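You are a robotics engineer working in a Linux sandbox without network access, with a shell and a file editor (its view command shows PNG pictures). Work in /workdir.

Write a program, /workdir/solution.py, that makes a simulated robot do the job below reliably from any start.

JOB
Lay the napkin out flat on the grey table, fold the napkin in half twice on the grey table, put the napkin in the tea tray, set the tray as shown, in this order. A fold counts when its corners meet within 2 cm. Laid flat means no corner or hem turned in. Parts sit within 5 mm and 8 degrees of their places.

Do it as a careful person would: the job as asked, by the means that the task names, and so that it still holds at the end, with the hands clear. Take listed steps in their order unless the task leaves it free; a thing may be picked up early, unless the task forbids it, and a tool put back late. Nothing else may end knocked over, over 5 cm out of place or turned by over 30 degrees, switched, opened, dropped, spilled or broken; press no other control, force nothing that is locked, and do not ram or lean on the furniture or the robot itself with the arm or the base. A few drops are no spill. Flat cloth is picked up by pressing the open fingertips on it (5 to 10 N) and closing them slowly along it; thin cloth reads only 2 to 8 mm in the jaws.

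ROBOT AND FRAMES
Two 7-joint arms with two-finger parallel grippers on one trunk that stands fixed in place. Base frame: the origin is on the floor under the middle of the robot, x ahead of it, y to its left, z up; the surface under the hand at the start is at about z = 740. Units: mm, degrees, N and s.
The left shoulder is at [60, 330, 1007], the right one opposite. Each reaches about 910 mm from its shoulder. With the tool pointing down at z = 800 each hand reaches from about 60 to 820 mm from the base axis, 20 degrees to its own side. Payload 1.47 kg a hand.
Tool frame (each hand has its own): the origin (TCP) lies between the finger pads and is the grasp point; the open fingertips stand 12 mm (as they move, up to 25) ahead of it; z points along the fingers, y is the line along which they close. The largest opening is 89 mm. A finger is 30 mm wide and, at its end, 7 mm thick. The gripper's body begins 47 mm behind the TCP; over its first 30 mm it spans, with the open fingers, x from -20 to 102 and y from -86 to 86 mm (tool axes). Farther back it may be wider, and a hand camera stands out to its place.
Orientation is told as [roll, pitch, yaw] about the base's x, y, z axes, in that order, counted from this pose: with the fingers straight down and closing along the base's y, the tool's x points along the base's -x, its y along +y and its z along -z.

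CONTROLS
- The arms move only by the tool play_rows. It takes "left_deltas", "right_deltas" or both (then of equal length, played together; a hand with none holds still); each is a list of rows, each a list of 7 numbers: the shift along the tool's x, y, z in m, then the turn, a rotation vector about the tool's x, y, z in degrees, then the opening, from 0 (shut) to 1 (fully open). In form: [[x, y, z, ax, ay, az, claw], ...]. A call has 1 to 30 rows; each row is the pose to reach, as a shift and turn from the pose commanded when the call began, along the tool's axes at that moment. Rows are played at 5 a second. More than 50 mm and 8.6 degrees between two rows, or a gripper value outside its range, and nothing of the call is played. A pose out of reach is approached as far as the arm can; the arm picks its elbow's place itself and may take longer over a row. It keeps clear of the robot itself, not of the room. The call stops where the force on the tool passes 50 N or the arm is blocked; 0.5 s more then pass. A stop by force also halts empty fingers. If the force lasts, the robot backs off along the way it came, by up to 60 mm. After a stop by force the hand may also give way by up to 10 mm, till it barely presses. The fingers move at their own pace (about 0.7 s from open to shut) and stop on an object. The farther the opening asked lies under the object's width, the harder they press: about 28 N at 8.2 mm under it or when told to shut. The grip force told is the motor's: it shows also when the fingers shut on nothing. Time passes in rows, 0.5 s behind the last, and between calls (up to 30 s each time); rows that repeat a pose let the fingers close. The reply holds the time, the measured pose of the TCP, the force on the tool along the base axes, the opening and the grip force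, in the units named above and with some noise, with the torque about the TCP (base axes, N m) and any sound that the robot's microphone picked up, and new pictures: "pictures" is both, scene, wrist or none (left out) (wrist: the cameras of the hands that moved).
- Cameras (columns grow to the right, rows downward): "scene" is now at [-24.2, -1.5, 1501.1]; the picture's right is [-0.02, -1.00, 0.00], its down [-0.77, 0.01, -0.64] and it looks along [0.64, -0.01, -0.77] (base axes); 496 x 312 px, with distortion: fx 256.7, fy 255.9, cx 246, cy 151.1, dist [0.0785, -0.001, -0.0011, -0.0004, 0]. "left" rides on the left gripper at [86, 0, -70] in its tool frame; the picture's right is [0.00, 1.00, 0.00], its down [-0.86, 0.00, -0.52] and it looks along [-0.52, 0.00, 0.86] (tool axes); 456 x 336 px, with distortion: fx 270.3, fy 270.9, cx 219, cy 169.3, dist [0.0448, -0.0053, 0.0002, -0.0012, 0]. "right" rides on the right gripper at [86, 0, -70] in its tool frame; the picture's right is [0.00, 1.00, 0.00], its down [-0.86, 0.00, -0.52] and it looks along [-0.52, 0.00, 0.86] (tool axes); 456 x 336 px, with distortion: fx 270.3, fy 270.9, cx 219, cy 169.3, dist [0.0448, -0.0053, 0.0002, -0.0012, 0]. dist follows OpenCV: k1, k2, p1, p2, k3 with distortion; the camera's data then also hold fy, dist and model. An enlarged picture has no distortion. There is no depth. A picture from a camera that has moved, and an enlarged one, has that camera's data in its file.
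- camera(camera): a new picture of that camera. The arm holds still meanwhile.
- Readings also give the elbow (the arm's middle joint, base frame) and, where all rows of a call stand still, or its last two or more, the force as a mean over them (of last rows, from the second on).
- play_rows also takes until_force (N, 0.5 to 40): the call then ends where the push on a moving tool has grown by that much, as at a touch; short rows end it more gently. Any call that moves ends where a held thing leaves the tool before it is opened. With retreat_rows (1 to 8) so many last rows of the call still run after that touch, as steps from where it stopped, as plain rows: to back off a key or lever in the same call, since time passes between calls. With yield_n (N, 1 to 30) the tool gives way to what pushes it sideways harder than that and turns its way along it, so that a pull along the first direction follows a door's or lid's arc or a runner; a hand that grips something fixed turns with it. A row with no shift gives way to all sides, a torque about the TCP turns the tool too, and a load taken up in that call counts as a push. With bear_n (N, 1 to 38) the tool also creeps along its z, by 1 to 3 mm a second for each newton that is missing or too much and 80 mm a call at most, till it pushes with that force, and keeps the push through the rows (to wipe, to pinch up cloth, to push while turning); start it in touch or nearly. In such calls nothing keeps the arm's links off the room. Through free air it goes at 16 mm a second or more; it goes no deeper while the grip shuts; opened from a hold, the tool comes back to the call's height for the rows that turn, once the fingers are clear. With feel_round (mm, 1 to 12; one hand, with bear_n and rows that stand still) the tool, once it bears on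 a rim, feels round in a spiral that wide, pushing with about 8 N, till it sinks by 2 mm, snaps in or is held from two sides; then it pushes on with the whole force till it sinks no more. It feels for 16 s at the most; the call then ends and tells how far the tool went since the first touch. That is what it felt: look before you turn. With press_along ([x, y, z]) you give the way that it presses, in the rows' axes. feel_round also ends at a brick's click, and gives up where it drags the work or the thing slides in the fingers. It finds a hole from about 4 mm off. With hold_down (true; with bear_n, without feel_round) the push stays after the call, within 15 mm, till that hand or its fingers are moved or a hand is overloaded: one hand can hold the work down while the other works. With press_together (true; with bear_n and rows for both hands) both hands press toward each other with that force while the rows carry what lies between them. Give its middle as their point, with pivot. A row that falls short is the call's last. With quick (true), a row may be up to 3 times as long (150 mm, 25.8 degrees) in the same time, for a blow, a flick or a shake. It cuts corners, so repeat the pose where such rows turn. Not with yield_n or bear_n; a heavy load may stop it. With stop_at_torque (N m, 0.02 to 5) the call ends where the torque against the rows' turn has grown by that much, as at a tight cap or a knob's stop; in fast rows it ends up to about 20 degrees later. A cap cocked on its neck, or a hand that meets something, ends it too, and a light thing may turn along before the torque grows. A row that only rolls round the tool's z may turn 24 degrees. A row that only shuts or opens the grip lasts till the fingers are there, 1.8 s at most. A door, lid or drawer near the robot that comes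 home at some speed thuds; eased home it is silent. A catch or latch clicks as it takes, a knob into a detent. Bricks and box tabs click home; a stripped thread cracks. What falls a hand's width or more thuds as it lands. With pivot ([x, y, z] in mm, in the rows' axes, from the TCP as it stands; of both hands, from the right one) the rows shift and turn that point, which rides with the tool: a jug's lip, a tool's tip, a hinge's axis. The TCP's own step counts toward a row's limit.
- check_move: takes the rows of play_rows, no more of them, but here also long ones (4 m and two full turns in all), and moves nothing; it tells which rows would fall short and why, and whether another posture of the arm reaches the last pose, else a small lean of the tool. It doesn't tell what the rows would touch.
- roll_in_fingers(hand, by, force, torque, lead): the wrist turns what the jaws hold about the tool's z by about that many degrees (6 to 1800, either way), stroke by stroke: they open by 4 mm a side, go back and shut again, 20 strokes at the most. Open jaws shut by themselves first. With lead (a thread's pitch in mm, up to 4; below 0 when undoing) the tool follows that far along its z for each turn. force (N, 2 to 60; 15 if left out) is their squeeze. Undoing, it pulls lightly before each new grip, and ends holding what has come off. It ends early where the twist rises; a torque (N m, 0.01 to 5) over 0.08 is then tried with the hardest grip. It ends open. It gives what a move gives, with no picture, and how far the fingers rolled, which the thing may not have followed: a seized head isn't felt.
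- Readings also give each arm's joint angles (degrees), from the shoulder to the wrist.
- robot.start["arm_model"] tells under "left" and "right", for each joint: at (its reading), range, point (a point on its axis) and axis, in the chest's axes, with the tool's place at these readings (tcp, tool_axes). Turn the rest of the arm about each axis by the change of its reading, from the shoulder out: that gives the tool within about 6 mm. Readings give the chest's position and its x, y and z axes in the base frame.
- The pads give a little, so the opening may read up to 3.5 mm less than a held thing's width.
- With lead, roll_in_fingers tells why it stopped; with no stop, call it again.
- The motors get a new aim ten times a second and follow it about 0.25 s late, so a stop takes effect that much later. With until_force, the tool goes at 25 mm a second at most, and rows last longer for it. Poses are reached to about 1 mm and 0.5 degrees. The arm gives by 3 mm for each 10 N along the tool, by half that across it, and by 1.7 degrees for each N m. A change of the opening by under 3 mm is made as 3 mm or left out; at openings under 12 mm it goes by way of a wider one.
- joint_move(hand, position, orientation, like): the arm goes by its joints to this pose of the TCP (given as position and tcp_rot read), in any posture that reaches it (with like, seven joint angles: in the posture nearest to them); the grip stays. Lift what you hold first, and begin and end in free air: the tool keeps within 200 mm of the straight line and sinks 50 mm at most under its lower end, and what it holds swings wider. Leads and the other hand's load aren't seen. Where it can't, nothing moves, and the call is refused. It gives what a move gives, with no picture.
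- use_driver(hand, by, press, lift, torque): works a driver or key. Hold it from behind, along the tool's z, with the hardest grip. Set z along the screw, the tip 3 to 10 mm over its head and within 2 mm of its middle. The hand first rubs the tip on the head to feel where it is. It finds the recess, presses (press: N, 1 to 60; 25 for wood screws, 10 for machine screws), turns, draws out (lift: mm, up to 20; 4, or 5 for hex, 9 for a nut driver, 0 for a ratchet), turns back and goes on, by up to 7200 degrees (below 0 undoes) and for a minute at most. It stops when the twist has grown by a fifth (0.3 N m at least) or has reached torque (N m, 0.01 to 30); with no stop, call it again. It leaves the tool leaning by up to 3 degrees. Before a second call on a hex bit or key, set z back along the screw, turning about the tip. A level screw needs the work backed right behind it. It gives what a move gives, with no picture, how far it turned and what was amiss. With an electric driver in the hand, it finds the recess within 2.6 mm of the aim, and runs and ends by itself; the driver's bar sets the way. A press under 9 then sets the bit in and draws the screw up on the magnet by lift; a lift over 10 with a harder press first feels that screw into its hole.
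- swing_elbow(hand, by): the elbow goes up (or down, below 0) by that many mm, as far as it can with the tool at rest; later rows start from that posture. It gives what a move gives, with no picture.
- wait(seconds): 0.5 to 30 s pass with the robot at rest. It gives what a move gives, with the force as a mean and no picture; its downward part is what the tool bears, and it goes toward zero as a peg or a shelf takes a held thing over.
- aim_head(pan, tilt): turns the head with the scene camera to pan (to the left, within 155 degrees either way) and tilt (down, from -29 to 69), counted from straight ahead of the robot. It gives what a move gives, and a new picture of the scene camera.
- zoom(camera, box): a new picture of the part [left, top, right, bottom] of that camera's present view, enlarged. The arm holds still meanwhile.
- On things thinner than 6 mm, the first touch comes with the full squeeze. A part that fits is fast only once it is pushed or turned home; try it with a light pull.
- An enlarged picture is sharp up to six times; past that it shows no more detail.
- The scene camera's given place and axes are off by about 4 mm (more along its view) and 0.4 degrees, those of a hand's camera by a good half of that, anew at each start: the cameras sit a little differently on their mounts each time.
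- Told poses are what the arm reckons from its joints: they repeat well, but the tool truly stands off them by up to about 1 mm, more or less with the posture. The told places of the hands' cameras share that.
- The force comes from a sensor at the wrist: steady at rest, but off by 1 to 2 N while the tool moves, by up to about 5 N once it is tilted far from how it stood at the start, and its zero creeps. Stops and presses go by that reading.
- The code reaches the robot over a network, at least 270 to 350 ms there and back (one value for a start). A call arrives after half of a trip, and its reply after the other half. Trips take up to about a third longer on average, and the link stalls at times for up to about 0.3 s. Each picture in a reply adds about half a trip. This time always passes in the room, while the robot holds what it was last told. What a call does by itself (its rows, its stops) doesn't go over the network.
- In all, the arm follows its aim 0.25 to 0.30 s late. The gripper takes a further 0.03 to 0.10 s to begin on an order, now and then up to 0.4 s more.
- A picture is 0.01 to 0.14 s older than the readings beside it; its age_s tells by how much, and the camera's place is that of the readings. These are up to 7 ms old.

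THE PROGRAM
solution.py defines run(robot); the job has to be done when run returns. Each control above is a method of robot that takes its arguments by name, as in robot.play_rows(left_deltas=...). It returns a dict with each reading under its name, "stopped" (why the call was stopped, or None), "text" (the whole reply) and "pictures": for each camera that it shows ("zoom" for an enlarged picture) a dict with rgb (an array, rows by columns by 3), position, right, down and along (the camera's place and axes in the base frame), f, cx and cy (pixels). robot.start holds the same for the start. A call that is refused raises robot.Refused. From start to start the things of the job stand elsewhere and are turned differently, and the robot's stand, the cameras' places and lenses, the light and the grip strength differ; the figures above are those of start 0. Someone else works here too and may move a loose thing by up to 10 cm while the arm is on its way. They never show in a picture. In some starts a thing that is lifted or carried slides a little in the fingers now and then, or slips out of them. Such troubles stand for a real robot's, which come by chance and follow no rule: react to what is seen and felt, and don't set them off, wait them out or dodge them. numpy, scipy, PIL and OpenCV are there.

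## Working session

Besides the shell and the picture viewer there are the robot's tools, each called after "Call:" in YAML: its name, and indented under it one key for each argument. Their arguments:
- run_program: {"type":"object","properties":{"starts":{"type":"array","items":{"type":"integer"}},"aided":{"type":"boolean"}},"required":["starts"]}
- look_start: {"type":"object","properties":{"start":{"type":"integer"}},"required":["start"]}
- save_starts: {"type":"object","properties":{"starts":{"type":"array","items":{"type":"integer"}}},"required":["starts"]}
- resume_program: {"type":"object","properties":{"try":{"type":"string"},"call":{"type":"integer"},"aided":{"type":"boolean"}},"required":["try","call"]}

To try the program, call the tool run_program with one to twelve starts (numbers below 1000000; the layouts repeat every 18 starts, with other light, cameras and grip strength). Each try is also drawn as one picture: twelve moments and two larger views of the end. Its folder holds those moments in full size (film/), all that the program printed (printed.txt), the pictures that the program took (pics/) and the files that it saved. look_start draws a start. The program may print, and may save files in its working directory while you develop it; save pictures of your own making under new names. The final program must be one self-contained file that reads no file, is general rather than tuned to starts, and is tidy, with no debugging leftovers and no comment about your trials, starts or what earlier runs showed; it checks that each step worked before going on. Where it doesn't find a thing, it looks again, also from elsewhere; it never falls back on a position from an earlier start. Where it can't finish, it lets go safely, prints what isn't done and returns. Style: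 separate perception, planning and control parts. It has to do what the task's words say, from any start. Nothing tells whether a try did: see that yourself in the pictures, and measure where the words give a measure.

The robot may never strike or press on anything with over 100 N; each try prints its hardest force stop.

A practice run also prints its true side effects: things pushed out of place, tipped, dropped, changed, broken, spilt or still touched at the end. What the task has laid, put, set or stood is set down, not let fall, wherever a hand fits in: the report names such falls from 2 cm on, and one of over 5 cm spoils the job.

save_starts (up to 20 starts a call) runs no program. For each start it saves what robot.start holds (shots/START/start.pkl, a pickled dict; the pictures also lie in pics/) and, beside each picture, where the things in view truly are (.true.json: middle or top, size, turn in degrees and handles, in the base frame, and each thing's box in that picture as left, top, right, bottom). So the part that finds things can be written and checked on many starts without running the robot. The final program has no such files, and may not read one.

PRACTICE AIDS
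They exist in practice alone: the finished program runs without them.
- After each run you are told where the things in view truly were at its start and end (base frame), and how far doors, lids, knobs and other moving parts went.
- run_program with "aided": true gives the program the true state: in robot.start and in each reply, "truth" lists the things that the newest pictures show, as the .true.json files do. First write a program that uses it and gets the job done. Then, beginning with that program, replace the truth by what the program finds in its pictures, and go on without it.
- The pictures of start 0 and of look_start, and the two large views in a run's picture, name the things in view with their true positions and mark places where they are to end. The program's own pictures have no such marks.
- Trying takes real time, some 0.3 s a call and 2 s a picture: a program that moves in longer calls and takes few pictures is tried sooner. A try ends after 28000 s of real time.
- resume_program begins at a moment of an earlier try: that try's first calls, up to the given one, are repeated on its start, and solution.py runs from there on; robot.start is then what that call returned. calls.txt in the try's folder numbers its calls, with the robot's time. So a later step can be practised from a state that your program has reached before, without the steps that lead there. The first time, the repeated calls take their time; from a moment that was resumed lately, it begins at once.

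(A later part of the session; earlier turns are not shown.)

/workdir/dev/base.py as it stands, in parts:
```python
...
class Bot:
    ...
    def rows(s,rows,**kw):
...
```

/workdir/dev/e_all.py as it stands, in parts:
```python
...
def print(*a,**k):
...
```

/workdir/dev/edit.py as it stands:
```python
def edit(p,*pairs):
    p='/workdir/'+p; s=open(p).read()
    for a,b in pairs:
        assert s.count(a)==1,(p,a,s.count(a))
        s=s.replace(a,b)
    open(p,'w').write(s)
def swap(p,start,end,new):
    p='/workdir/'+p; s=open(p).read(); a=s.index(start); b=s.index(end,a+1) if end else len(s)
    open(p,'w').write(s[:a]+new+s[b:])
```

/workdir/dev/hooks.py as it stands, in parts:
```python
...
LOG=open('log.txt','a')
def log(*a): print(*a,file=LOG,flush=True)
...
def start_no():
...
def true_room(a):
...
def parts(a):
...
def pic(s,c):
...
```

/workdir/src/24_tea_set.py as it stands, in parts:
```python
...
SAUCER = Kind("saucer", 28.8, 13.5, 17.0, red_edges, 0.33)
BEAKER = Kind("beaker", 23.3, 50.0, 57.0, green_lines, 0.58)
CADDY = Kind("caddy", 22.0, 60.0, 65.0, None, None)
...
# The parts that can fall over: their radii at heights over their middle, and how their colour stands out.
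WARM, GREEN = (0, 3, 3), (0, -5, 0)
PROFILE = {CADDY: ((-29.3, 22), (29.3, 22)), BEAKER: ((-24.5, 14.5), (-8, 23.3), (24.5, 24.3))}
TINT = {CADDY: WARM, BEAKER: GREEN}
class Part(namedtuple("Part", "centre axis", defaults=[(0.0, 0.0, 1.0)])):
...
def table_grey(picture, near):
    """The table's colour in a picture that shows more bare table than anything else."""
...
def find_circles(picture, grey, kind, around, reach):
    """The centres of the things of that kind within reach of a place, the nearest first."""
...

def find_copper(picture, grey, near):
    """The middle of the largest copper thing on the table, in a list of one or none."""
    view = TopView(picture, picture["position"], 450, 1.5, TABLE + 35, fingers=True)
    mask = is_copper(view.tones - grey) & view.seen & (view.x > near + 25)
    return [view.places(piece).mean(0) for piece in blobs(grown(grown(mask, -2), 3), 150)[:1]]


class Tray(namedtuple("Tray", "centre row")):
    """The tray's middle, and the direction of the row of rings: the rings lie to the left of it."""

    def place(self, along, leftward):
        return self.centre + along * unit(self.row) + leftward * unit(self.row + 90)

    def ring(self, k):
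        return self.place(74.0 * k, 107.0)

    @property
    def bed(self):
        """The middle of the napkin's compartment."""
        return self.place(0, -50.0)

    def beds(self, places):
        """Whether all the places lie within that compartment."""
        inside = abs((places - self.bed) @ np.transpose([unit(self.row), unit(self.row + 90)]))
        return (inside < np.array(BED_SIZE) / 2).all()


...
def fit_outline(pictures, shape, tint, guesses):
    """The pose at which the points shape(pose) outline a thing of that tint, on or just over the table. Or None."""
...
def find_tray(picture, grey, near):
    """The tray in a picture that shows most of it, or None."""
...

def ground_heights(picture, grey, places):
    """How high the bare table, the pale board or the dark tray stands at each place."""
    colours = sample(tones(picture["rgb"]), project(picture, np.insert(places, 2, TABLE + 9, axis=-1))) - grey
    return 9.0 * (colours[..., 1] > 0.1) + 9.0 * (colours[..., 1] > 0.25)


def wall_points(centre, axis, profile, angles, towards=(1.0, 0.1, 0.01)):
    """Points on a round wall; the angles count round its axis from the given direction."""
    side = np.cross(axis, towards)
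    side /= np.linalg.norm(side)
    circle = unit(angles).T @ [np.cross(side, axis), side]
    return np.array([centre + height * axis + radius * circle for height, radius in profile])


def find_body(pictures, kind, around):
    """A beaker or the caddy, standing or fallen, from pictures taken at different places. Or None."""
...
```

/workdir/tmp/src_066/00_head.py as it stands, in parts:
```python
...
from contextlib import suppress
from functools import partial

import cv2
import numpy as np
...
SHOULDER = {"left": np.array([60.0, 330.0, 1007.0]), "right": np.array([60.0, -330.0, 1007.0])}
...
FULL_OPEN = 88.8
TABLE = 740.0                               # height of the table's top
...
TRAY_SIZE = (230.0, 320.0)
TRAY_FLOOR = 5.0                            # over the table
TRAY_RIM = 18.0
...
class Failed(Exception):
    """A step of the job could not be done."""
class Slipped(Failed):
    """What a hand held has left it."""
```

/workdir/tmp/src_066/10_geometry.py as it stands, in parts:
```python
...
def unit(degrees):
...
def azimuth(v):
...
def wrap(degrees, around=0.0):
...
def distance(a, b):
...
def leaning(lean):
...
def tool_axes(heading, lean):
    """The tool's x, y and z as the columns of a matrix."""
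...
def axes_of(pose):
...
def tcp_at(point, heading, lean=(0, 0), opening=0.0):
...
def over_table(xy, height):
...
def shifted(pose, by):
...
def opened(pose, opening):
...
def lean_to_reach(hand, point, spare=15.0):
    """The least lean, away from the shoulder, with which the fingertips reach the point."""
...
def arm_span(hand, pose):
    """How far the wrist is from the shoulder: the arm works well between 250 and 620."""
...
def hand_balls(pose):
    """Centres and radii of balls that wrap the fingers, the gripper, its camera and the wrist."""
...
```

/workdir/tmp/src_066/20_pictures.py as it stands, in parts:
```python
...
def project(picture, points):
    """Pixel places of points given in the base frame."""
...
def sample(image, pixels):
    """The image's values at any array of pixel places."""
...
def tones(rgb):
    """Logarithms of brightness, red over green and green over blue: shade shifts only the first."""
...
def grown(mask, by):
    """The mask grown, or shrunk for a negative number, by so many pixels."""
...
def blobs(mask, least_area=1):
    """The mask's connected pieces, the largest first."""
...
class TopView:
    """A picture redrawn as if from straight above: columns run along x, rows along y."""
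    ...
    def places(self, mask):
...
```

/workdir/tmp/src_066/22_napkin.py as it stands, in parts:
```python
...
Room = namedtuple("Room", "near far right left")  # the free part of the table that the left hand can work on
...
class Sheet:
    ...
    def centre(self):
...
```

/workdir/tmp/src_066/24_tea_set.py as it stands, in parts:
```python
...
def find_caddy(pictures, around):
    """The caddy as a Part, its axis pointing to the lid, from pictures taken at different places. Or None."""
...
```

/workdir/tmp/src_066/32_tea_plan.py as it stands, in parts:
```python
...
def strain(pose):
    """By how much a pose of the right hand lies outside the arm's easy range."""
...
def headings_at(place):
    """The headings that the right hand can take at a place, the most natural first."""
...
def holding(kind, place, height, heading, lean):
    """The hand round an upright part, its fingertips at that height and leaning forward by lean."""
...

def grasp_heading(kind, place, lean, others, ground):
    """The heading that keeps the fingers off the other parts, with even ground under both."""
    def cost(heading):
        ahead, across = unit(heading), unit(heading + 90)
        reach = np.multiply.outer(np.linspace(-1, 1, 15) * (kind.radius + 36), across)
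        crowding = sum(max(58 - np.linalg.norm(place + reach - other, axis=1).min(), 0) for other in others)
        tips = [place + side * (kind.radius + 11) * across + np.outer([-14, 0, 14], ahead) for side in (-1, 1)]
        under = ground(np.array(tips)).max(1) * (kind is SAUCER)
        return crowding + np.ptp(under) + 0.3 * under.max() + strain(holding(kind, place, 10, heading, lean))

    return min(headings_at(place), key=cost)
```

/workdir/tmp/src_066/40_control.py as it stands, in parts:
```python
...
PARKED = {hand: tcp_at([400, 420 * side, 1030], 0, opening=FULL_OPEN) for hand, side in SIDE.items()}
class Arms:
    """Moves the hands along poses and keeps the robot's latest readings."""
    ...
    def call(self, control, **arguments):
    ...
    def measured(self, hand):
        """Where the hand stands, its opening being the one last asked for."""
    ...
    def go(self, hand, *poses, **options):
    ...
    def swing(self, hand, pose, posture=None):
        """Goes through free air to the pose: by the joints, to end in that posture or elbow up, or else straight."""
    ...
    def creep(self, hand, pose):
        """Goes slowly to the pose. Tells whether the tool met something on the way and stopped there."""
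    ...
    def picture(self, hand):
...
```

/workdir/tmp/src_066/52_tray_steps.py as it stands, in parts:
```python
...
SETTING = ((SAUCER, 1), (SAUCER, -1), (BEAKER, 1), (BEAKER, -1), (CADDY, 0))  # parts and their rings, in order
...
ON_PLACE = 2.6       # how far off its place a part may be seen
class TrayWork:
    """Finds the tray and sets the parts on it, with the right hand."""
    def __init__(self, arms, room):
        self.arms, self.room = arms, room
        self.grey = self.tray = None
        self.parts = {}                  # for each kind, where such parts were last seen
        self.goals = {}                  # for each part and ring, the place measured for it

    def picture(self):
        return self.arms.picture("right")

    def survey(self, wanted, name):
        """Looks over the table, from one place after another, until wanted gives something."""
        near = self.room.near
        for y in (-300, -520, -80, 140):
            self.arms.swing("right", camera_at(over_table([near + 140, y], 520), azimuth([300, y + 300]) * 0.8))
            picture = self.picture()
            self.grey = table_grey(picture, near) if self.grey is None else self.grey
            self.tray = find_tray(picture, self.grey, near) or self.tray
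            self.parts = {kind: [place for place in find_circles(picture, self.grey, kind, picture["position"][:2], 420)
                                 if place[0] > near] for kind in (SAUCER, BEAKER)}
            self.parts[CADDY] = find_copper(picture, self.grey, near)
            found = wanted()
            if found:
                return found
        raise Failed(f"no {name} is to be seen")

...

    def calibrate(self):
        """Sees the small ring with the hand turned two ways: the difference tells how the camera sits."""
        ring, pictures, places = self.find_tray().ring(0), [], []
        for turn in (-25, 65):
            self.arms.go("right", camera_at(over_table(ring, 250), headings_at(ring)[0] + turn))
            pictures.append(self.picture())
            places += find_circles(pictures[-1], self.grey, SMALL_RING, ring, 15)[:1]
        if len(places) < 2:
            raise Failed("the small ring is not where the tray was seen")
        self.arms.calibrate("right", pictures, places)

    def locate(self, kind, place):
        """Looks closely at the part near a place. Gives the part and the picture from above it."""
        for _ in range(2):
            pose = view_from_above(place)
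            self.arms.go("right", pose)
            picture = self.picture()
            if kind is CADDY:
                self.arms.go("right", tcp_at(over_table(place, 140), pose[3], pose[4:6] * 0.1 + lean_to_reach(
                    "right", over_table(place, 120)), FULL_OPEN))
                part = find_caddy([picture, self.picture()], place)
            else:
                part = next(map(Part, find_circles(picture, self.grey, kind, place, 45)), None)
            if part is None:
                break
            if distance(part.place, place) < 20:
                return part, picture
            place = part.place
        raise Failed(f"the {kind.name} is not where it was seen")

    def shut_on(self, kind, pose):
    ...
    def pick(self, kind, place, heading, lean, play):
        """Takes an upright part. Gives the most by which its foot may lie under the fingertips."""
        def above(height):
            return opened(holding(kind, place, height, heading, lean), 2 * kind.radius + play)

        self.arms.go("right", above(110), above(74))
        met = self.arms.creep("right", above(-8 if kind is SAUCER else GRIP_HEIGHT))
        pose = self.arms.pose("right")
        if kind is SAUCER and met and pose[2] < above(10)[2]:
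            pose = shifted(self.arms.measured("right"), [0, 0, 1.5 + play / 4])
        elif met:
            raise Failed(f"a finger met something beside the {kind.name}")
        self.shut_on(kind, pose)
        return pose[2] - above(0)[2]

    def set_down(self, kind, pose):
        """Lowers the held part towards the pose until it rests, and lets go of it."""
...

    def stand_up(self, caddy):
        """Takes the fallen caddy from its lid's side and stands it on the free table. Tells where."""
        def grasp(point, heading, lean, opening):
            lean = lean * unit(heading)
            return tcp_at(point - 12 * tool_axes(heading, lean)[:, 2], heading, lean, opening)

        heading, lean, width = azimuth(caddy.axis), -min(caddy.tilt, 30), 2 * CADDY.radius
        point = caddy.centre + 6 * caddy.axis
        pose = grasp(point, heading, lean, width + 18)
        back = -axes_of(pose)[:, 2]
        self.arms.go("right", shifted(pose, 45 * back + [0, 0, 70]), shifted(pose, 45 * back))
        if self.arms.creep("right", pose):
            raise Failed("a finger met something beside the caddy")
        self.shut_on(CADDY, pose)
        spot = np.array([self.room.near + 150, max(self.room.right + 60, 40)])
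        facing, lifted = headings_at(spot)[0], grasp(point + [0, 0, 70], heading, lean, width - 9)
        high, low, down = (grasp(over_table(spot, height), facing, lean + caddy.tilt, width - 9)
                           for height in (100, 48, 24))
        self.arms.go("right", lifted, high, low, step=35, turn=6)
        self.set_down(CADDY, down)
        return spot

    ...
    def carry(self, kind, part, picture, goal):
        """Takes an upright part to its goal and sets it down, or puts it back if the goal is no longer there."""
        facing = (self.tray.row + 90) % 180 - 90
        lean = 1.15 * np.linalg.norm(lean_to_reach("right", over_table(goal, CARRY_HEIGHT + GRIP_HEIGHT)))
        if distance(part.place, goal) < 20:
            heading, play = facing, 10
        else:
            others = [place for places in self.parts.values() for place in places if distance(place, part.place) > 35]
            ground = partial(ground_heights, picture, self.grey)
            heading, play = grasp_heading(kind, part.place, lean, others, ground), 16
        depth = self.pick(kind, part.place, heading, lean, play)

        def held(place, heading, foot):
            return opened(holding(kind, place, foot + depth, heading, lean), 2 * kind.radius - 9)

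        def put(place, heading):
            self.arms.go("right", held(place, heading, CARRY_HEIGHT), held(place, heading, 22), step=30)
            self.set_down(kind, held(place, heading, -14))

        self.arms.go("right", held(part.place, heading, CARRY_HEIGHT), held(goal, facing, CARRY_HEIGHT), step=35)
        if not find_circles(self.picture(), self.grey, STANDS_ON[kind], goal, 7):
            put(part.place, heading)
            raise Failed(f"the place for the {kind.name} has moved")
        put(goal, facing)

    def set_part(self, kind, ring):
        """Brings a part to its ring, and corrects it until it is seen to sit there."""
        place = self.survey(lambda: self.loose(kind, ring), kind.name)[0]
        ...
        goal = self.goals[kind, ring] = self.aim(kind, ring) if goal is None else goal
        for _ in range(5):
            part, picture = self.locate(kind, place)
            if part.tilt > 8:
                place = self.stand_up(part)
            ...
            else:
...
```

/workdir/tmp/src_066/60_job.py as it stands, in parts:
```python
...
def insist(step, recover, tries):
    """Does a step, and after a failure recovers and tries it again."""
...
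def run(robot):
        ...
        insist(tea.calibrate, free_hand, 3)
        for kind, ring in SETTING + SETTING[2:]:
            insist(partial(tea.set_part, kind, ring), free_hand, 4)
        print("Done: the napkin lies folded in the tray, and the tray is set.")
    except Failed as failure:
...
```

View /workdir/tmp/a.png

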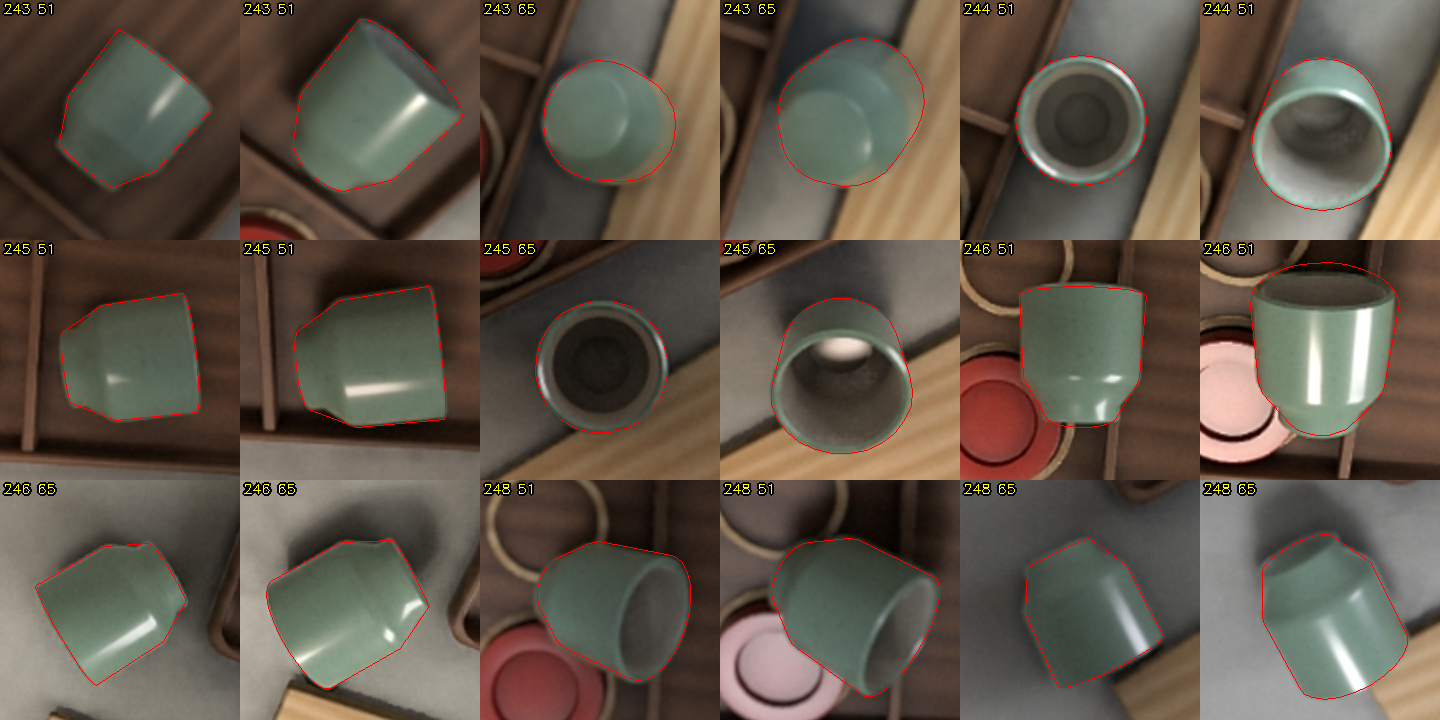

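```bash
cd /workdir; cat > tmp/ed.py <<'E'
exec(open('/workdir/dev/edit.py').read())
P='src/24_tea_set.py'
edit(P,('BEAKER: ((-24.5, 14.5), (-8, 23.3), (24.5, 24.3))','BEAKER: ((-25, 15), (-8, 23.8), (25, 24.6))'))
swap(P,'def find_copper','class Tray(','''def find_patches(picture, grey, near, has_colour):
    """The middles of the things of a colour on the table, the largest first."""
    view = TopView(picture, picture["position"], 450, 1.5, TABLE + 35, fingers=True)
    mask = has_colour(view.tones - grey) & view.seen & (view.x > near + 25)
    return [view.places(piece).mean(0) for piece in blobs(grown(grown(mask, -2), 3), 150)]


''')
E
python3 tmp/ed.py; cat > tmp/v3.py <<'E'
exec(open('/workdir/dev/lib.py').read())
import collections
from multiprocessing import Pool
def one(d):
    out=[]
    for f in sorted(glob.glob(d+'/pic_*.pkl')):
        p=pickle.load(open(f,'rb')); pic=p['pic']; T=p['truth']
        if not T or pic['position'][2]<1240 or pic['position'][1]>-100: continue
        tb=[t for t in T if t['name']=='grey table']
        if not tb: continue
        near=tb[0]['top'][0]-339.5
        grey=table_grey(pic,near)
        C=[c for c in find_circles(pic,grey,BEAKER,pic['position'][:2],420) if c[0]>near]
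        G=[g for g in find_patches(pic,grey,near,is_green) if all(distance(g,c)>40 for c in C)]
        B=[t for t in T if t['name']=='green tea beaker']
        for g in G:
            b=min(B,key=lambda t:distance(t['centre'][:2],g),default=None)
            out.append((f,g.round().tolist(),b and round(distance(b['centre'][:2],g)),b and b['tilt'],len(C)))
        for b in B:
            if b['tilt']>20 and not any(distance(b['centre'][:2],g)<25 for g in G): out.append((f,'MISSED',b['centre'],b['tilt'],[c.round().tolist() for c in C]))
        out.append(None)
    return out
D=sorted(glob.glob('runs/0[56]*'))
with Pool(8) as P: R=sum(P.map(one,D),[])
print(len(D),R.count(None))
R=[r for r in R if r]; print(len(R))
for r in R[:50]: print(r)
E
time python3 tmp/v3.py; python3 tmp/v2.py
```

```text
81 173
11
('runs/066_start243/pic_049.pkl', [484.0, -363.0], 5, 89, 1)
('runs/066_start243/pic_063.pkl', [484.0, -363.0], 5, 89, 0)
('runs/066_start243/pic_063.pkl', [398.0, -294.0], 2, 163, 0)
('runs/066_start245/pic_049.pkl', [578.0, -342.0], 6, 89, 1)
('runs/066_start245/pic_063.pkl', [578.0, -342.0], 5, 89, 1)
('runs/066_start246/pic_049.pkl', [615.0, -263.0], 12, 91, 1)
('runs/066_start246/pic_063.pkl', [531.0, -141.0], 2, 89, 0)
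('runs/066_start246/pic_063.pkl', [616.0, -263.0], 12, 91, 0)
('runs/066_start248/pic_049.pkl', [571.0, -310.0], 6, 56, 1)
('runs/066_start248/pic_063.pkl', [470.0, -193.0], 1, 89, 0)
('runs/066_start248/pic_063.pkl', [571.0, -310.0], 5, 56, 0)
243 51 [484.0, -358.0, 769.0] 89 -11.0 | (array([ 1.2, -2.3,  2.9]), 87, -92) 1.0
243 65 [397.0, -295.0, 771.0] 163 -51.0 | (array([ 1.1, -0.9,  1. ]), 163, 179) 1.0
244 51 [467.0, -396.0, 765.0] 0 -90.0 | (array([ 1.9,  2.7, -1.4]), 3, -85) 1.0
245 51 [581.0, -337.0, 769.0] 89 3.0 | (array([-0.7, -0.6,  2.2]), 90, -84) 0.9
245 65 [501.0, -254.0, 765.0] 0 -18.0 | (array([-1. , -0.3,  1. ]), 1, -110) 1.2
246 51 [604.0, -266.0, 774.0] 91 -82.0 | (array([-0.8, -0.2, -4.2]), 58, 10) 1.1
246 65 [532.0, -143.0, 764.0] 89 54.0 | (array([0.1, 1.7, 0.1]), 88, 144) 0.9
248 51 [570.0, -315.0, 771.0] 56 -63.0 | (array([ 0.3, -0.4,  1.8]), 54, -105) 1.0
248 65 [469.0, -193.0, 764.0] 89 -96.0 | (array([-1.7,  1. ,  0.6]), 76, 175) 1.0
real	0m21.242s
user	0m34.186s
sys	0m6.877s
```

```bash
cd /workdir; cat > tmp/v4.py <<'E'
exec(open('/workdir/dev/lib.py').read())
import re,time
from multiprocessing import Pool
C=[]
for k in (243,244,245,246,248):
    d=f'runs/066_start{k}'
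    for v in re.findall(r'VIEWS (\d+) (\d+) (\S+) (\S+)',open(d+'/log.txt').read()):
        P=[pickle.load(open(f'{d}/pic_{int(n):03d}.pkl','rb')) for n in v[:2]]
        pl=np.array([float(v[2]),float(v[3])])
        t=min([t for t in P[0]['truth'] if t['name']=='green tea beaker'],key=lambda t:distance(t['centre'][:2],pl))
        C.append(([p['pic'] for p in P],pl,t))
def fb(pictures,around,prof,L,tint):
    def shape(pose):
        return wall_points(pose[:3], leaning(pose[3:]).apply([0, 0, 1]), prof, np.arange(0, 360, 15.0)).reshape(-1, 3)
    leans=[(0,0)]+[L*unit(t) for t in range(0,360,45)]+[(170,0)]
    pose=fit_outline(pictures,shape,tint,[np.r_[over_table(around,32),l] for l in leans])
    return pose is not None and Part(pose[:3],leaning(pose[3:]).apply([0,0,1]))
A=((-24.5, 14.5), (-8, 23.3), (24.5, 24.3)); B=((-25, 15), (-8, 23.8), (25, 24.6)); D=((-24.5,14.5),(-8,23.5),(24.5,24))
def one(a):
    n,prof,L,tint=a; out=[]
    for pics,pl,t in C:
        e=[]
        for s in range(3):
            p=fb(pics,np.array(t['centre'][:2])+np.random.default_rng(s).uniform(-10,10,2),prof,L,tint)
            e.append((p.tilt-t['tilt'],distance(p.centre[:2],t['centre'][:2]),p.centre[2]-t['centre'][2]) if p else (99,99,99))
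        e=np.array(e); out.append(e[abs(e[:,0]).argmax()])
    out=np.array(out); return n,L,tint,out[:,0].round().astype(int).tolist(),out[:,1].max().round(1),out[:,2].mean().round(1)
with Pool(8) as P:
    for r in P.map(one,[(n,p,L,t) for n,p in (('A',A),('B',B)) for L in (80,92) for t in ((0,-5,0),(0,-10,0),(0,-3,0))]): print(r)
E
nproc; time OMP_NUM_THREADS=1 python3 tmp/v4.py
```

```text
2
('A', 80, (0, -5, 0), [-3, -1, 2, -9, 99, -16, -7, -1, 3], np.float64(99.0), np.float64(13.3))
('A', 80, (0, -10, 0), [-3, 0, 1, 2, 15, -17, 0, -1, -13], np.float64(5.2), np.float64(2.5))
('A', 80, (0, -3, 0), [-3, 99, 2, 4, 99, -21, -7, -2, 99], np.float64(99.0), np.float64(34.5))
('A', 92, (0, -5, 0), [-3, -1, 2, 3, 99, 0, 1, -1, -14], np.float64(99.0), np.float64(13.1))
('A', 92, (0, -10, 0), [28, 0, 170, 2, 16, 0, 0, -1, 1], np.float64(5.6), np.float64(3.8))
('A', 92, (0, -3, 0), [-3, 99, 2, 4, 99, -21, 1, -2, 99], np.float64(99.0), np.float64(34.5))
('B', 80, (0, -5, 0), [-2, 10, 3, 1, 1, -15, -7, -2, -13], np.float64(3.2), np.float64(1.1))
('B', 80, (0, -10, 0), [-2, 1, 2, 0, 13, -17, -2, -2, 0], np.float64(5.3), np.float64(0.8))
('B', 80, (0, -3, 0), [-2, 99, 3, 2, 99, 35, -7, -2, 99], np.float64(99.0), np.float64(33.7))
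('B', 92, (0, -5, 0), [-2, 10, 3, 1, 14, 1, -1, 57, -13], np.float64(5.3), np.float64(0.5))
('B', 92, (0, -10, 0), [-2, 1, 172, 0, 15, 1, -2, -2, -12], np.float64(5.5), np.float64(2.5))
('B', 92, (0, -3, 0), [-2, 99, 4, 2, 99, 1, -7, -2, 99], np.float64(99.0), np.float64(33.7))
real	3m45.652s
user	7m13.702s
sys	0m1.080s
```

```bash
cd /workdir; cat > tmp/ed.py <<'E'
exec(open('/workdir/dev/edit.py').read())
edit('src/00_head.py',('from functools import partial\n','from functools import partial\nfrom itertools import product\n'))
P='src/24_tea_set.py'
edit(P,('(0, 3, 3), (0, -5, 0)','(0, 3, 3), (0, -7, 0)'),
('''    def beds(self, places):''','''    def heights(self, places):
        """How high the tray's floor, rims and divider stand at the places: nought beside the tray."""
        own = (places - self.centre) @ np.transpose([unit(self.row), unit(self.row + 90)])
        outside = (abs(own) - np.array(TRAY_SIZE) / 2).max(-1)
        on_rim = (outside > -7) | (abs(own[..., 1] - 57) < 4)
        return np.where(on_rim, TRAY_RIM, TRAY_FLOOR) * (outside < 3)

    def beds(self, places):'''))
swap(P,'def ground_heights','def wall_points','''def ground_heights(picture, grey, tray, places):
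    """How high the bare table, the pale board or the tray stands at each place."""
    colours = sample(tones(picture["rgb"]), project(picture, np.insert(places, 2, TABLE + 9, axis=-1))) - grey
    heights = tray.heights(places)
    return np.where(heights > 0, heights, 9.0 * (colours[..., 1] > 0.1) + 9.0 * (colours[..., 1] > 0.25))


''')
P='src/32_tea_plan.py'
swap(P,'def grasp_heading',None,'''def grasp_heading(kind, place, lean, others, ground, tried):
    """The heading that keeps the fingers off the other parts, with even ground under both, if possible a new one."""
    def cost(heading):
        ahead, across = unit(heading), unit(heading + 90)
        reach = np.multiply.outer(np.linspace(-1, 1, 15) * (kind.radius + 36), across)
        crowding = sum(max(58 - np.linalg.norm(place + reach - other, axis=1).min(), 0) for other in others)
        tips = [place + side * (kind.radius + 12) * across + np.outer([-14, 0, 14], ahead) for side in (-1, 1)]
        under = ground(np.array(tips)).max(1) * (kind is SAUCER)
        again = sum(abs(across @ unit(old)) < 0.3 for old in tried)
        return crowding + np.ptp(under) + 0.3 * under.max() + 9 * again + strain(holding(kind, place, 10, heading, lean))

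    return min(headings_at(place), key=cost)


def round_fallen(point, heading, lean, opening):
    """The hand round a fallen part at a point of its axis, the fingers leaning along that axis."""
    lean = lean * unit(heading)
    return tcp_at(point - 14 * tool_axes(heading, lean)[:, 2], heading, lean, opening)


def awkwardness(pose, others):
    """How far the right hand reaches into the other tall parts, and out of its easy range."""
    centres, radii = hand_balls(pose)
    crowding = sum(max((radii + 32 - np.linalg.norm(centres - over_table(other, 42), axis=1)).max(), 0)
                   for other in others)
    return 2 * crowding + strain(pose) + max(abs(wrap(pose[3] - azimuth(pose[:3] - SHOULDER["right"]))) - 140, 0)


def righting(kind, part, room, others):
    """The pose in which to take a fallen part, and the pose in which to rest it on the free table.

    It is stood up at once if there is room to take it from its top end. Otherwise it is taken
    from above and laid on its side, ready for that.
    """
    width, takes, puts = 2 * kind.radius, [], []
    for way, tilt_left, lean, shift in product((1, -1), (0, 90), (0, -15, -30), (7, 0, 14)):
        take = round_fallen(part.centre + shift * part.axis, azimuth(way * part.axis), way * lean, width + 18)
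        new_lean = way * (lean + part.tilt - tilt_left)
        if -35 < new_lean < 66:
            takes.append((awkwardness(take, others) + tilt_left / 15 + abs(new_lean) / 20, take, way, tilt_left, new_lean))
    _, take, way, tilt_left, new_lean = min(takes, key=lambda plan: plan[0])
    for leftward in (0, 60, 120):
        spot = np.array([max(room.near + 100, 540), max(room.right + 70, 40) + leftward])
        for heading in headings_at(spot):
            put = round_fallen(over_table(spot, kind.height / 2), heading, new_lean, width - 9)
            take_again = round_fallen(over_table(spot, kind.radius), heading + 90 - 90 * way, -30, width + 18)
            puts.append((awkwardness(put, others) + (tilt_left > 0) * awkwardness(take_again, others), put))
    return take, min(puts, key=lambda plan: plan[0])[1]


''')
P='src/52_tray_steps.py'
edit(P,('''        self.goals = {}                  # for each part and ring, the place measured for it
''','''        self.goals = {}                  # for each part and ring, the place measured for it
        self.placed = set()              # the parts and rings on which the hand has set them down
        self.grasps = []                 # places and headings at which a finger has met something
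'''),
('''            self.parts[CADDY] = find_copper(picture, self.grey, near)
''','''            self.parts[BEAKER] += [place for place in find_patches(picture, self.grey, near, is_green)
                                   if all(distance(place, rim) > 40 for rim in self.parts[BEAKER])]
            self.parts[CADDY] = find_patches(picture, self.grey, near, is_copper)[:1]
'''),
('''    def calibrate(self):''','''    def others(self, part, kinds):
        return [place for kind in kinds for place in self.parts[kind] if distance(place, part.place) > 35]

    def calibrate(self):'''),
('''            if kind is CADDY:
                self.arms.go("right", tcp_at(over_table(place, 140), pose[3], pose[4:6] * 0.1 + lean_to_reach(
                    "right", over_table(place, 120)), FULL_OPEN))
                part = find_caddy([picture, self.picture()], place)
            else:
                part = next(map(Part, find_circles(picture, self.grey, kind, place, 45)), None)
''','''            part = kind.lines and next(map(Part, find_circles(picture, self.grey, kind, place, 35)), None)
            if part is None and kind in PROFILE:
                lean = pose[4:6] * 0.1 + lean_to_reach("right", over_table(place, 120))
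                self.arms.go("right", tcp_at(over_table(place, 140), pose[3], lean, FULL_OPEN))
                part = find_body([picture, self.picture()], kind, place)
'''),
('''        elif met:
            raise''','''        elif met:
            self.grasps.append((place, heading))
            raise'''),
)
swap(P,'    def stand_up','    def aim','''    def stand_up(self, kind, part):
        """Takes a fallen part to the free table and turns it upright there, or else onto its side. Tells where."""
        take, put = righting(kind, part, self.room, self.others(part, PROFILE))
        back = -axes_of(take)[:, 2]
        self.arms.go("right", shifted(take, 50 * back + [0, 0, 70]), shifted(take, 50 * back))
        if self.arms.creep("right", take) and distance(self.arms.measured("right")[:3], take[:3]) > 6:
            raise Failed(f"a finger met something beside the {kind.name}")
        take = shifted(self.arms.measured("right"), back)
        self.shut_on(kind, take)
        self.arms.go("right", opened(shifted(take, [0, 0, 80]), put[6]), shifted(put, [0, 0, 85]),
                     shifted(put, [0, 0, 24]), step=35, turn=6)
        self.set_down(kind, shifted(put, [0, 0, -20]))
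        return (put[:3] + 14 * axes_of(put)[:, 2])[:2]

    def upright(self, kind, place):
        """Locates the part near a place, after standing it up if it has fallen."""
        for _ in range(4):
            part, picture = self.locate(kind, place)
            if part.tilt < 8:
                return part, picture
            place = self.stand_up(kind, part)
        raise Failed(f"the {kind.name} does not stand")

''')
edit(P,('''            others = [place for places in self.parts.values() for place in places if distance(place, part.place) > 35]
            ground = partial(ground_heights, picture, self.grey)
            heading, play = grasp_heading(kind, part.place, lean, others, ground), 16
''','''            ground = partial(ground_heights, picture, self.grey, self.tray)
            heading, play = grasp_heading(kind, part.place, lean, self.others(part, self.parts), ground, tried), 16
'''),
('''        if distance(part.place, goal) < 20:
''','''        tried = [heading for place, heading in self.grasps if distance(place, part.place) < 10]
        if distance(part.place, goal) < 8 and not tried:
'''))
swap(P,'        for _ in range(5):\n            part, picture = self.locate',None,'''        for _ in range(4):
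            part, picture = self.upright(kind, place)
            if (kind, ring) in self.placed and distance(part.place, goal) < ON_PLACE:
                return
            self.placed.discard((kind, ring))
            self.carry(kind, part, picture, goal)
            self.placed.add((kind, ring))
            place = goal
        raise Failed(f"the {kind.name} does not sit in its place")

    def set_tray(self):
        """Stands up what lies on the tray, sets the parts, and looks again at those that may have been disturbed."""
        self.find_tray()
        for kind in PROFILE:
            for k, place in enumerate(self.parts[kind]):
                if self.tray.heights(place):
                    self.parts[kind][k] = self.upright(kind, place)[0].place
        for kind, ring in SETTING + SETTING[2:]:
            if kind is not SAUCER or all(distance(place, self.tray.ring(ring)) > 30 for place in self.parts[BEAKER]):
                self.set_part(kind, ring)


''')
edit('src/60_job.py',('''        for kind, ring in SETTING + SETTING[2:]:
            insist(partial(tea.set_part, kind, ring), free_hand, 4)
''','''        insist(tea.set_tray, free_hand, 9)
'''))
E
python3 tmp/ed.py; cat > tmp/v5.py <<'E'
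exec(open('/workdir/dev/lib.py').read())
import time
for near,right in ((260,-77),(260,0),(460,-77),(460,0),(360,-40)):
    room=Room(near,near+385,right,500)
    for tilt,az in ((89,0),(89,90),(89,180),(89,-90),(55,170),(165,30),(120,-100)):
        ax=np.r_[np.sin(np.radians(tilt))*unit(az),np.cos(np.radians(tilt))]
        part=Part(over_table([near+250,right-150],28),ax); out=[]
        for stage in range(3):
            t0=time.time(); take,put=righting(BEAKER,part,room,[])
            R=axes_of(put)@axes_of(take).T; ax=R@part.axis; spot=(put[:3]+14*axes_of(put)[:,2])
            part=Part(spot,ax)
            out.append(f"take h{take[3]:.0f} l{np.hypot(*take[4:6]):.0f} s{arm_span('right',take):.0f} put {spot[:2].round()} h{put[3]:.0f} l{put[4:6]@unit(put[3]):.0f} s{arm_span('right',put):.0f} -> {part.tilt:.0f}")
            if part.tilt<8: break
        if near!=360: print(near,right,tilt,az,' | '.join(out))
print(time.time()-t0)
E
python3 tmp/v5.py
```

```text
260 -77 89 0 take h0 l30 s531 put [540.  40.] h38 l59 s384 -> 0
260 -77 89 90 take h90 l30 s436 put [540.  40.] h38 l59 s384 -> 0
260 -77 89 180 take h-0 l0 s379 put [540.  40.] h-2 l1 s527 -> 90 | take h178 l30 s438 put [540.  40.] h38 l60 s385 -> 0
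260 -77 89 -90 take h-90 l30 s376 put [540.  40.] h38 l59 s384 -> 0
260 -77 55 170 take h-10 l30 s275 put [540.  40.] h-22 l-25 s595 -> 0
260 -77 165 30 take h30 l30 s523 put [540.  40.] h-32 l45 s497 -> 90 | take h-32 l30 s592 put [540.  40.] h38 l60 s385 -> 0
260 -77 120 -100 take h-100 l30 s352 put [540.  40.] h-32 l-0 s530 -> 90 | take h-32 l30 s592 put [540.  40.] h38 l60 s385 -> 0
260 0 89 0 take h0 l30 s548 put [540.  70.] h40 l59 s401 -> 0
260 0 89 90 take h90 l30 s478 put [540.  70.] h40 l59 s401 -> 0
260 0 89 180 take h-0 l0 s403 put [540.  70.] h-0 l1 s546 -> 90 | take h180 l30 s457 put [540.  70.] h40 l60 s402 -> 0
260 0 89 -90 take h-90 l30 s376 put [540.  70.] h40 l59 s401 -> 0
260 0 55 170 take h-10 l30 s307 put [540.  70.] h-30 l-25 s596 -> 0
260 0 165 30 take h30 l30 s550 put [540.  70.] h-40 l45 s547 -> 90 | take h-40 l30 s588 put [540.  70.] h40 l60 s402 -> 0
260 0 120 -100 take h-100 l30 s354 put [540.  70.] h-40 l-0 s549 -> 90 | take h-40 l30 s588 put [540.  70.] h40 l60 s402 -> 0
460 -77 89 0 take h0 l0 s589 put [560.  40.] h-43 l-1 s547 -> 90 | take h-43 l30 s585 put [560.  40.] h37 l60 s399 -> 0
460 -77 89 90 take h90 l0 s584 put [560.  40.] h-43 l-1 s547 -> 90 | take h-43 l30 s585 put [560.  40.] h37 l60 s399 -> 0
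460 -77 89 180 take h-0 l0 s576 put [560.  40.] h-3 l1 s543 -> 90 | take h177 l30 s454 put [560.  40.] h37 l60 s399 -> 0
460 -77 89 -90 take h-90 l30 s575 put [560.  40.] h37 l59 s399 -> 0
460 -77 55 170 take h-10 l30 s466 put [560.  40.] h-33 l-25 s594 -> 0
460 -77 165 30 take h30 l15 s649 put [560.  40.] h-43 l60 s558 -> 90 | take h-43 l30 s585 put [560.  40.] h37 l60 s399 -> 0
460 -77 120 -100 take h-100 l30 s552 put [560.  40.] h-43 l-0 s546 -> 90 | take h-43 l30 s585 put [560.  40.] h37 l60 s399 -> 0
460 0 89 0 take h0 l0 s599 put [560.  70.] h-51 l-1 s565 -> 90 | take h-51 l30 s579 put [560.  70.] h39 l60 s416 -> 0
460 0 89 90 take h90 l0 s599 put [560.  70.] h-51 l-1 s565 -> 90 | take h-51 l30 s579 put [560.  70.] h39 l60 s416 -> 0
460 0 89 180 take h-0 l0 s592 put [560.  70.] h-1 l1 s561 -> 90 | take h179 l30 s472 put [560.  70.] h39 l60 s416 -> 0
460 0 89 -90 take h-90 l30 s576 put [560.  70.] h39 l59 s415 -> 0
460 0 55 170 take h-10 l30 s488 put [560.  70.] h-41 l-25 s593 -> 0
460 0 165 30 take h30 l15 s667 put [560.  70.] h119 l60 s575 -> 90 | take h119 l30 s601 put [560.  70.] h39 l60 s416 -> 0
460 0 120 -100 take h-100 l30 s553 put [560.  70.] h-51 l-0 s565 -> 90 | take h-51 l30 s579 put [560.  70.] h39 l60 s416 -> 0
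0.021121501922607422
```

```bash
cd /workdir; cat > tmp/ed.py <<'E'
exec(open('/workdir/dev/edit.py').read())
P='src/32_tea_plan.py'
edit(P,('''    return 2 * crowding + strain(pose) + max(abs(wrap(pose[3] - azimuth(pose[:3] - SHOULDER["right"]))) - 140, 0)
''','''    roll = abs(wrap(pose[3] - azimuth(pose[:3] - SHOULDER["right"])))
    return 5 * crowding + strain(pose) + max(roll - 120, 0) / 2
'''),
('''            takes.append((awkwardness(take, others) + tilt_left / 15 + abs(new_lean) / 20, take, way, tilt_left, new_lean))
''','''            cost = awkwardness(take, others) + tilt_left / 5 + abs(new_lean) / 20
            takes.append((cost, take, way, tilt_left, new_lean))
'''),
('''        again = sum(abs(across @ unit(old)) < 0.3 for old in tried)
        return crowding + np.ptp(under) + 0.3 * under.max() + 9 * again + strain(holding(kind, place, 10, heading, lean))
''','''        again = 9 * sum(abs(across @ unit(old)) < 0.3 for old in tried)
        return crowding + np.ptp(under) + 0.3 * under.max() + again + strain(holding(kind, place, 10, heading, lean))
'''))
E
python3 tmp/ed.py; cat > dev/e_drop.py <<'E'
RNG=np.random.default_rng(start_no())
DROPS={'saucer':RNG.integers(2),'beaker':RNG.integers(2),'caddy':0}
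ARMED=[False]
_carry=TrayWork.carry
def carry(s,kind,part,picture,goal):
    if distance(part.place,goal)>60:
        ARMED[0]=DROPS[kind.name]==0; DROPS[kind.name]-=1
    try: return _carry(s,kind,part,picture,goal)
    finally: ARMED[0]=False
TrayWork.carry=carry
_go=Arms.go
def go(s,hand,*poses,**k):
    s.dropping=ARMED[0] and k.get('step')==35
    return _go(s,hand,*poses,**k)
Arms.go=go
_play=Arms.play
def play(s,rows,**k):
    if getattr(s,'dropping',False):
        s.dropping=ARMED[0]=False
        R=rows['right']; n=int(RNG.uniform(0.55,1.0)*len(R)); R=R[:n]+[opened(r,r[6]+22) for r in (R[n:]+[R[-1]]*3)[:3]]
        with suppress(Slipped): _play(s,{'right':R},**k)
        s.call('wait',seconds=2); log('DROP',s.n)
        raise Slipped('injected')
    return _play(s,rows,**k)
Arms.play=play
_print=print
def print(*a,**k):
    if 'file' not in k: _print('PRINT',getattr(ARMS,'n',0),*a,file=LOG,flush=True)
    else: _print(*a,**k)
_ft=TrayWork.set_tray
def st(s):
    s.find_tray(); log('STATE',s.arms.n,parts(s.arms)); _ft(s)
TrayWork.set_tray=st
@guarded
def run(robot):
    global ARMS
    ARMS=a=Arms(robot); room=true_room(a); a.swing('left',PARKED['left']); w=TrayWork(a,room)
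    free=partial(a.let_go,'right')
    insist(w.calibrate,free,3)
    try: insist(w.set_tray,free,9); log('DONE')
    except Failed as f: log('GAVE UP',f)
    a.swing('right',PARKED['right'])
E
cp dev/e_drop.py dev/e1.py; bash dev/mk.sh
```

```text
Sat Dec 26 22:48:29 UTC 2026
```

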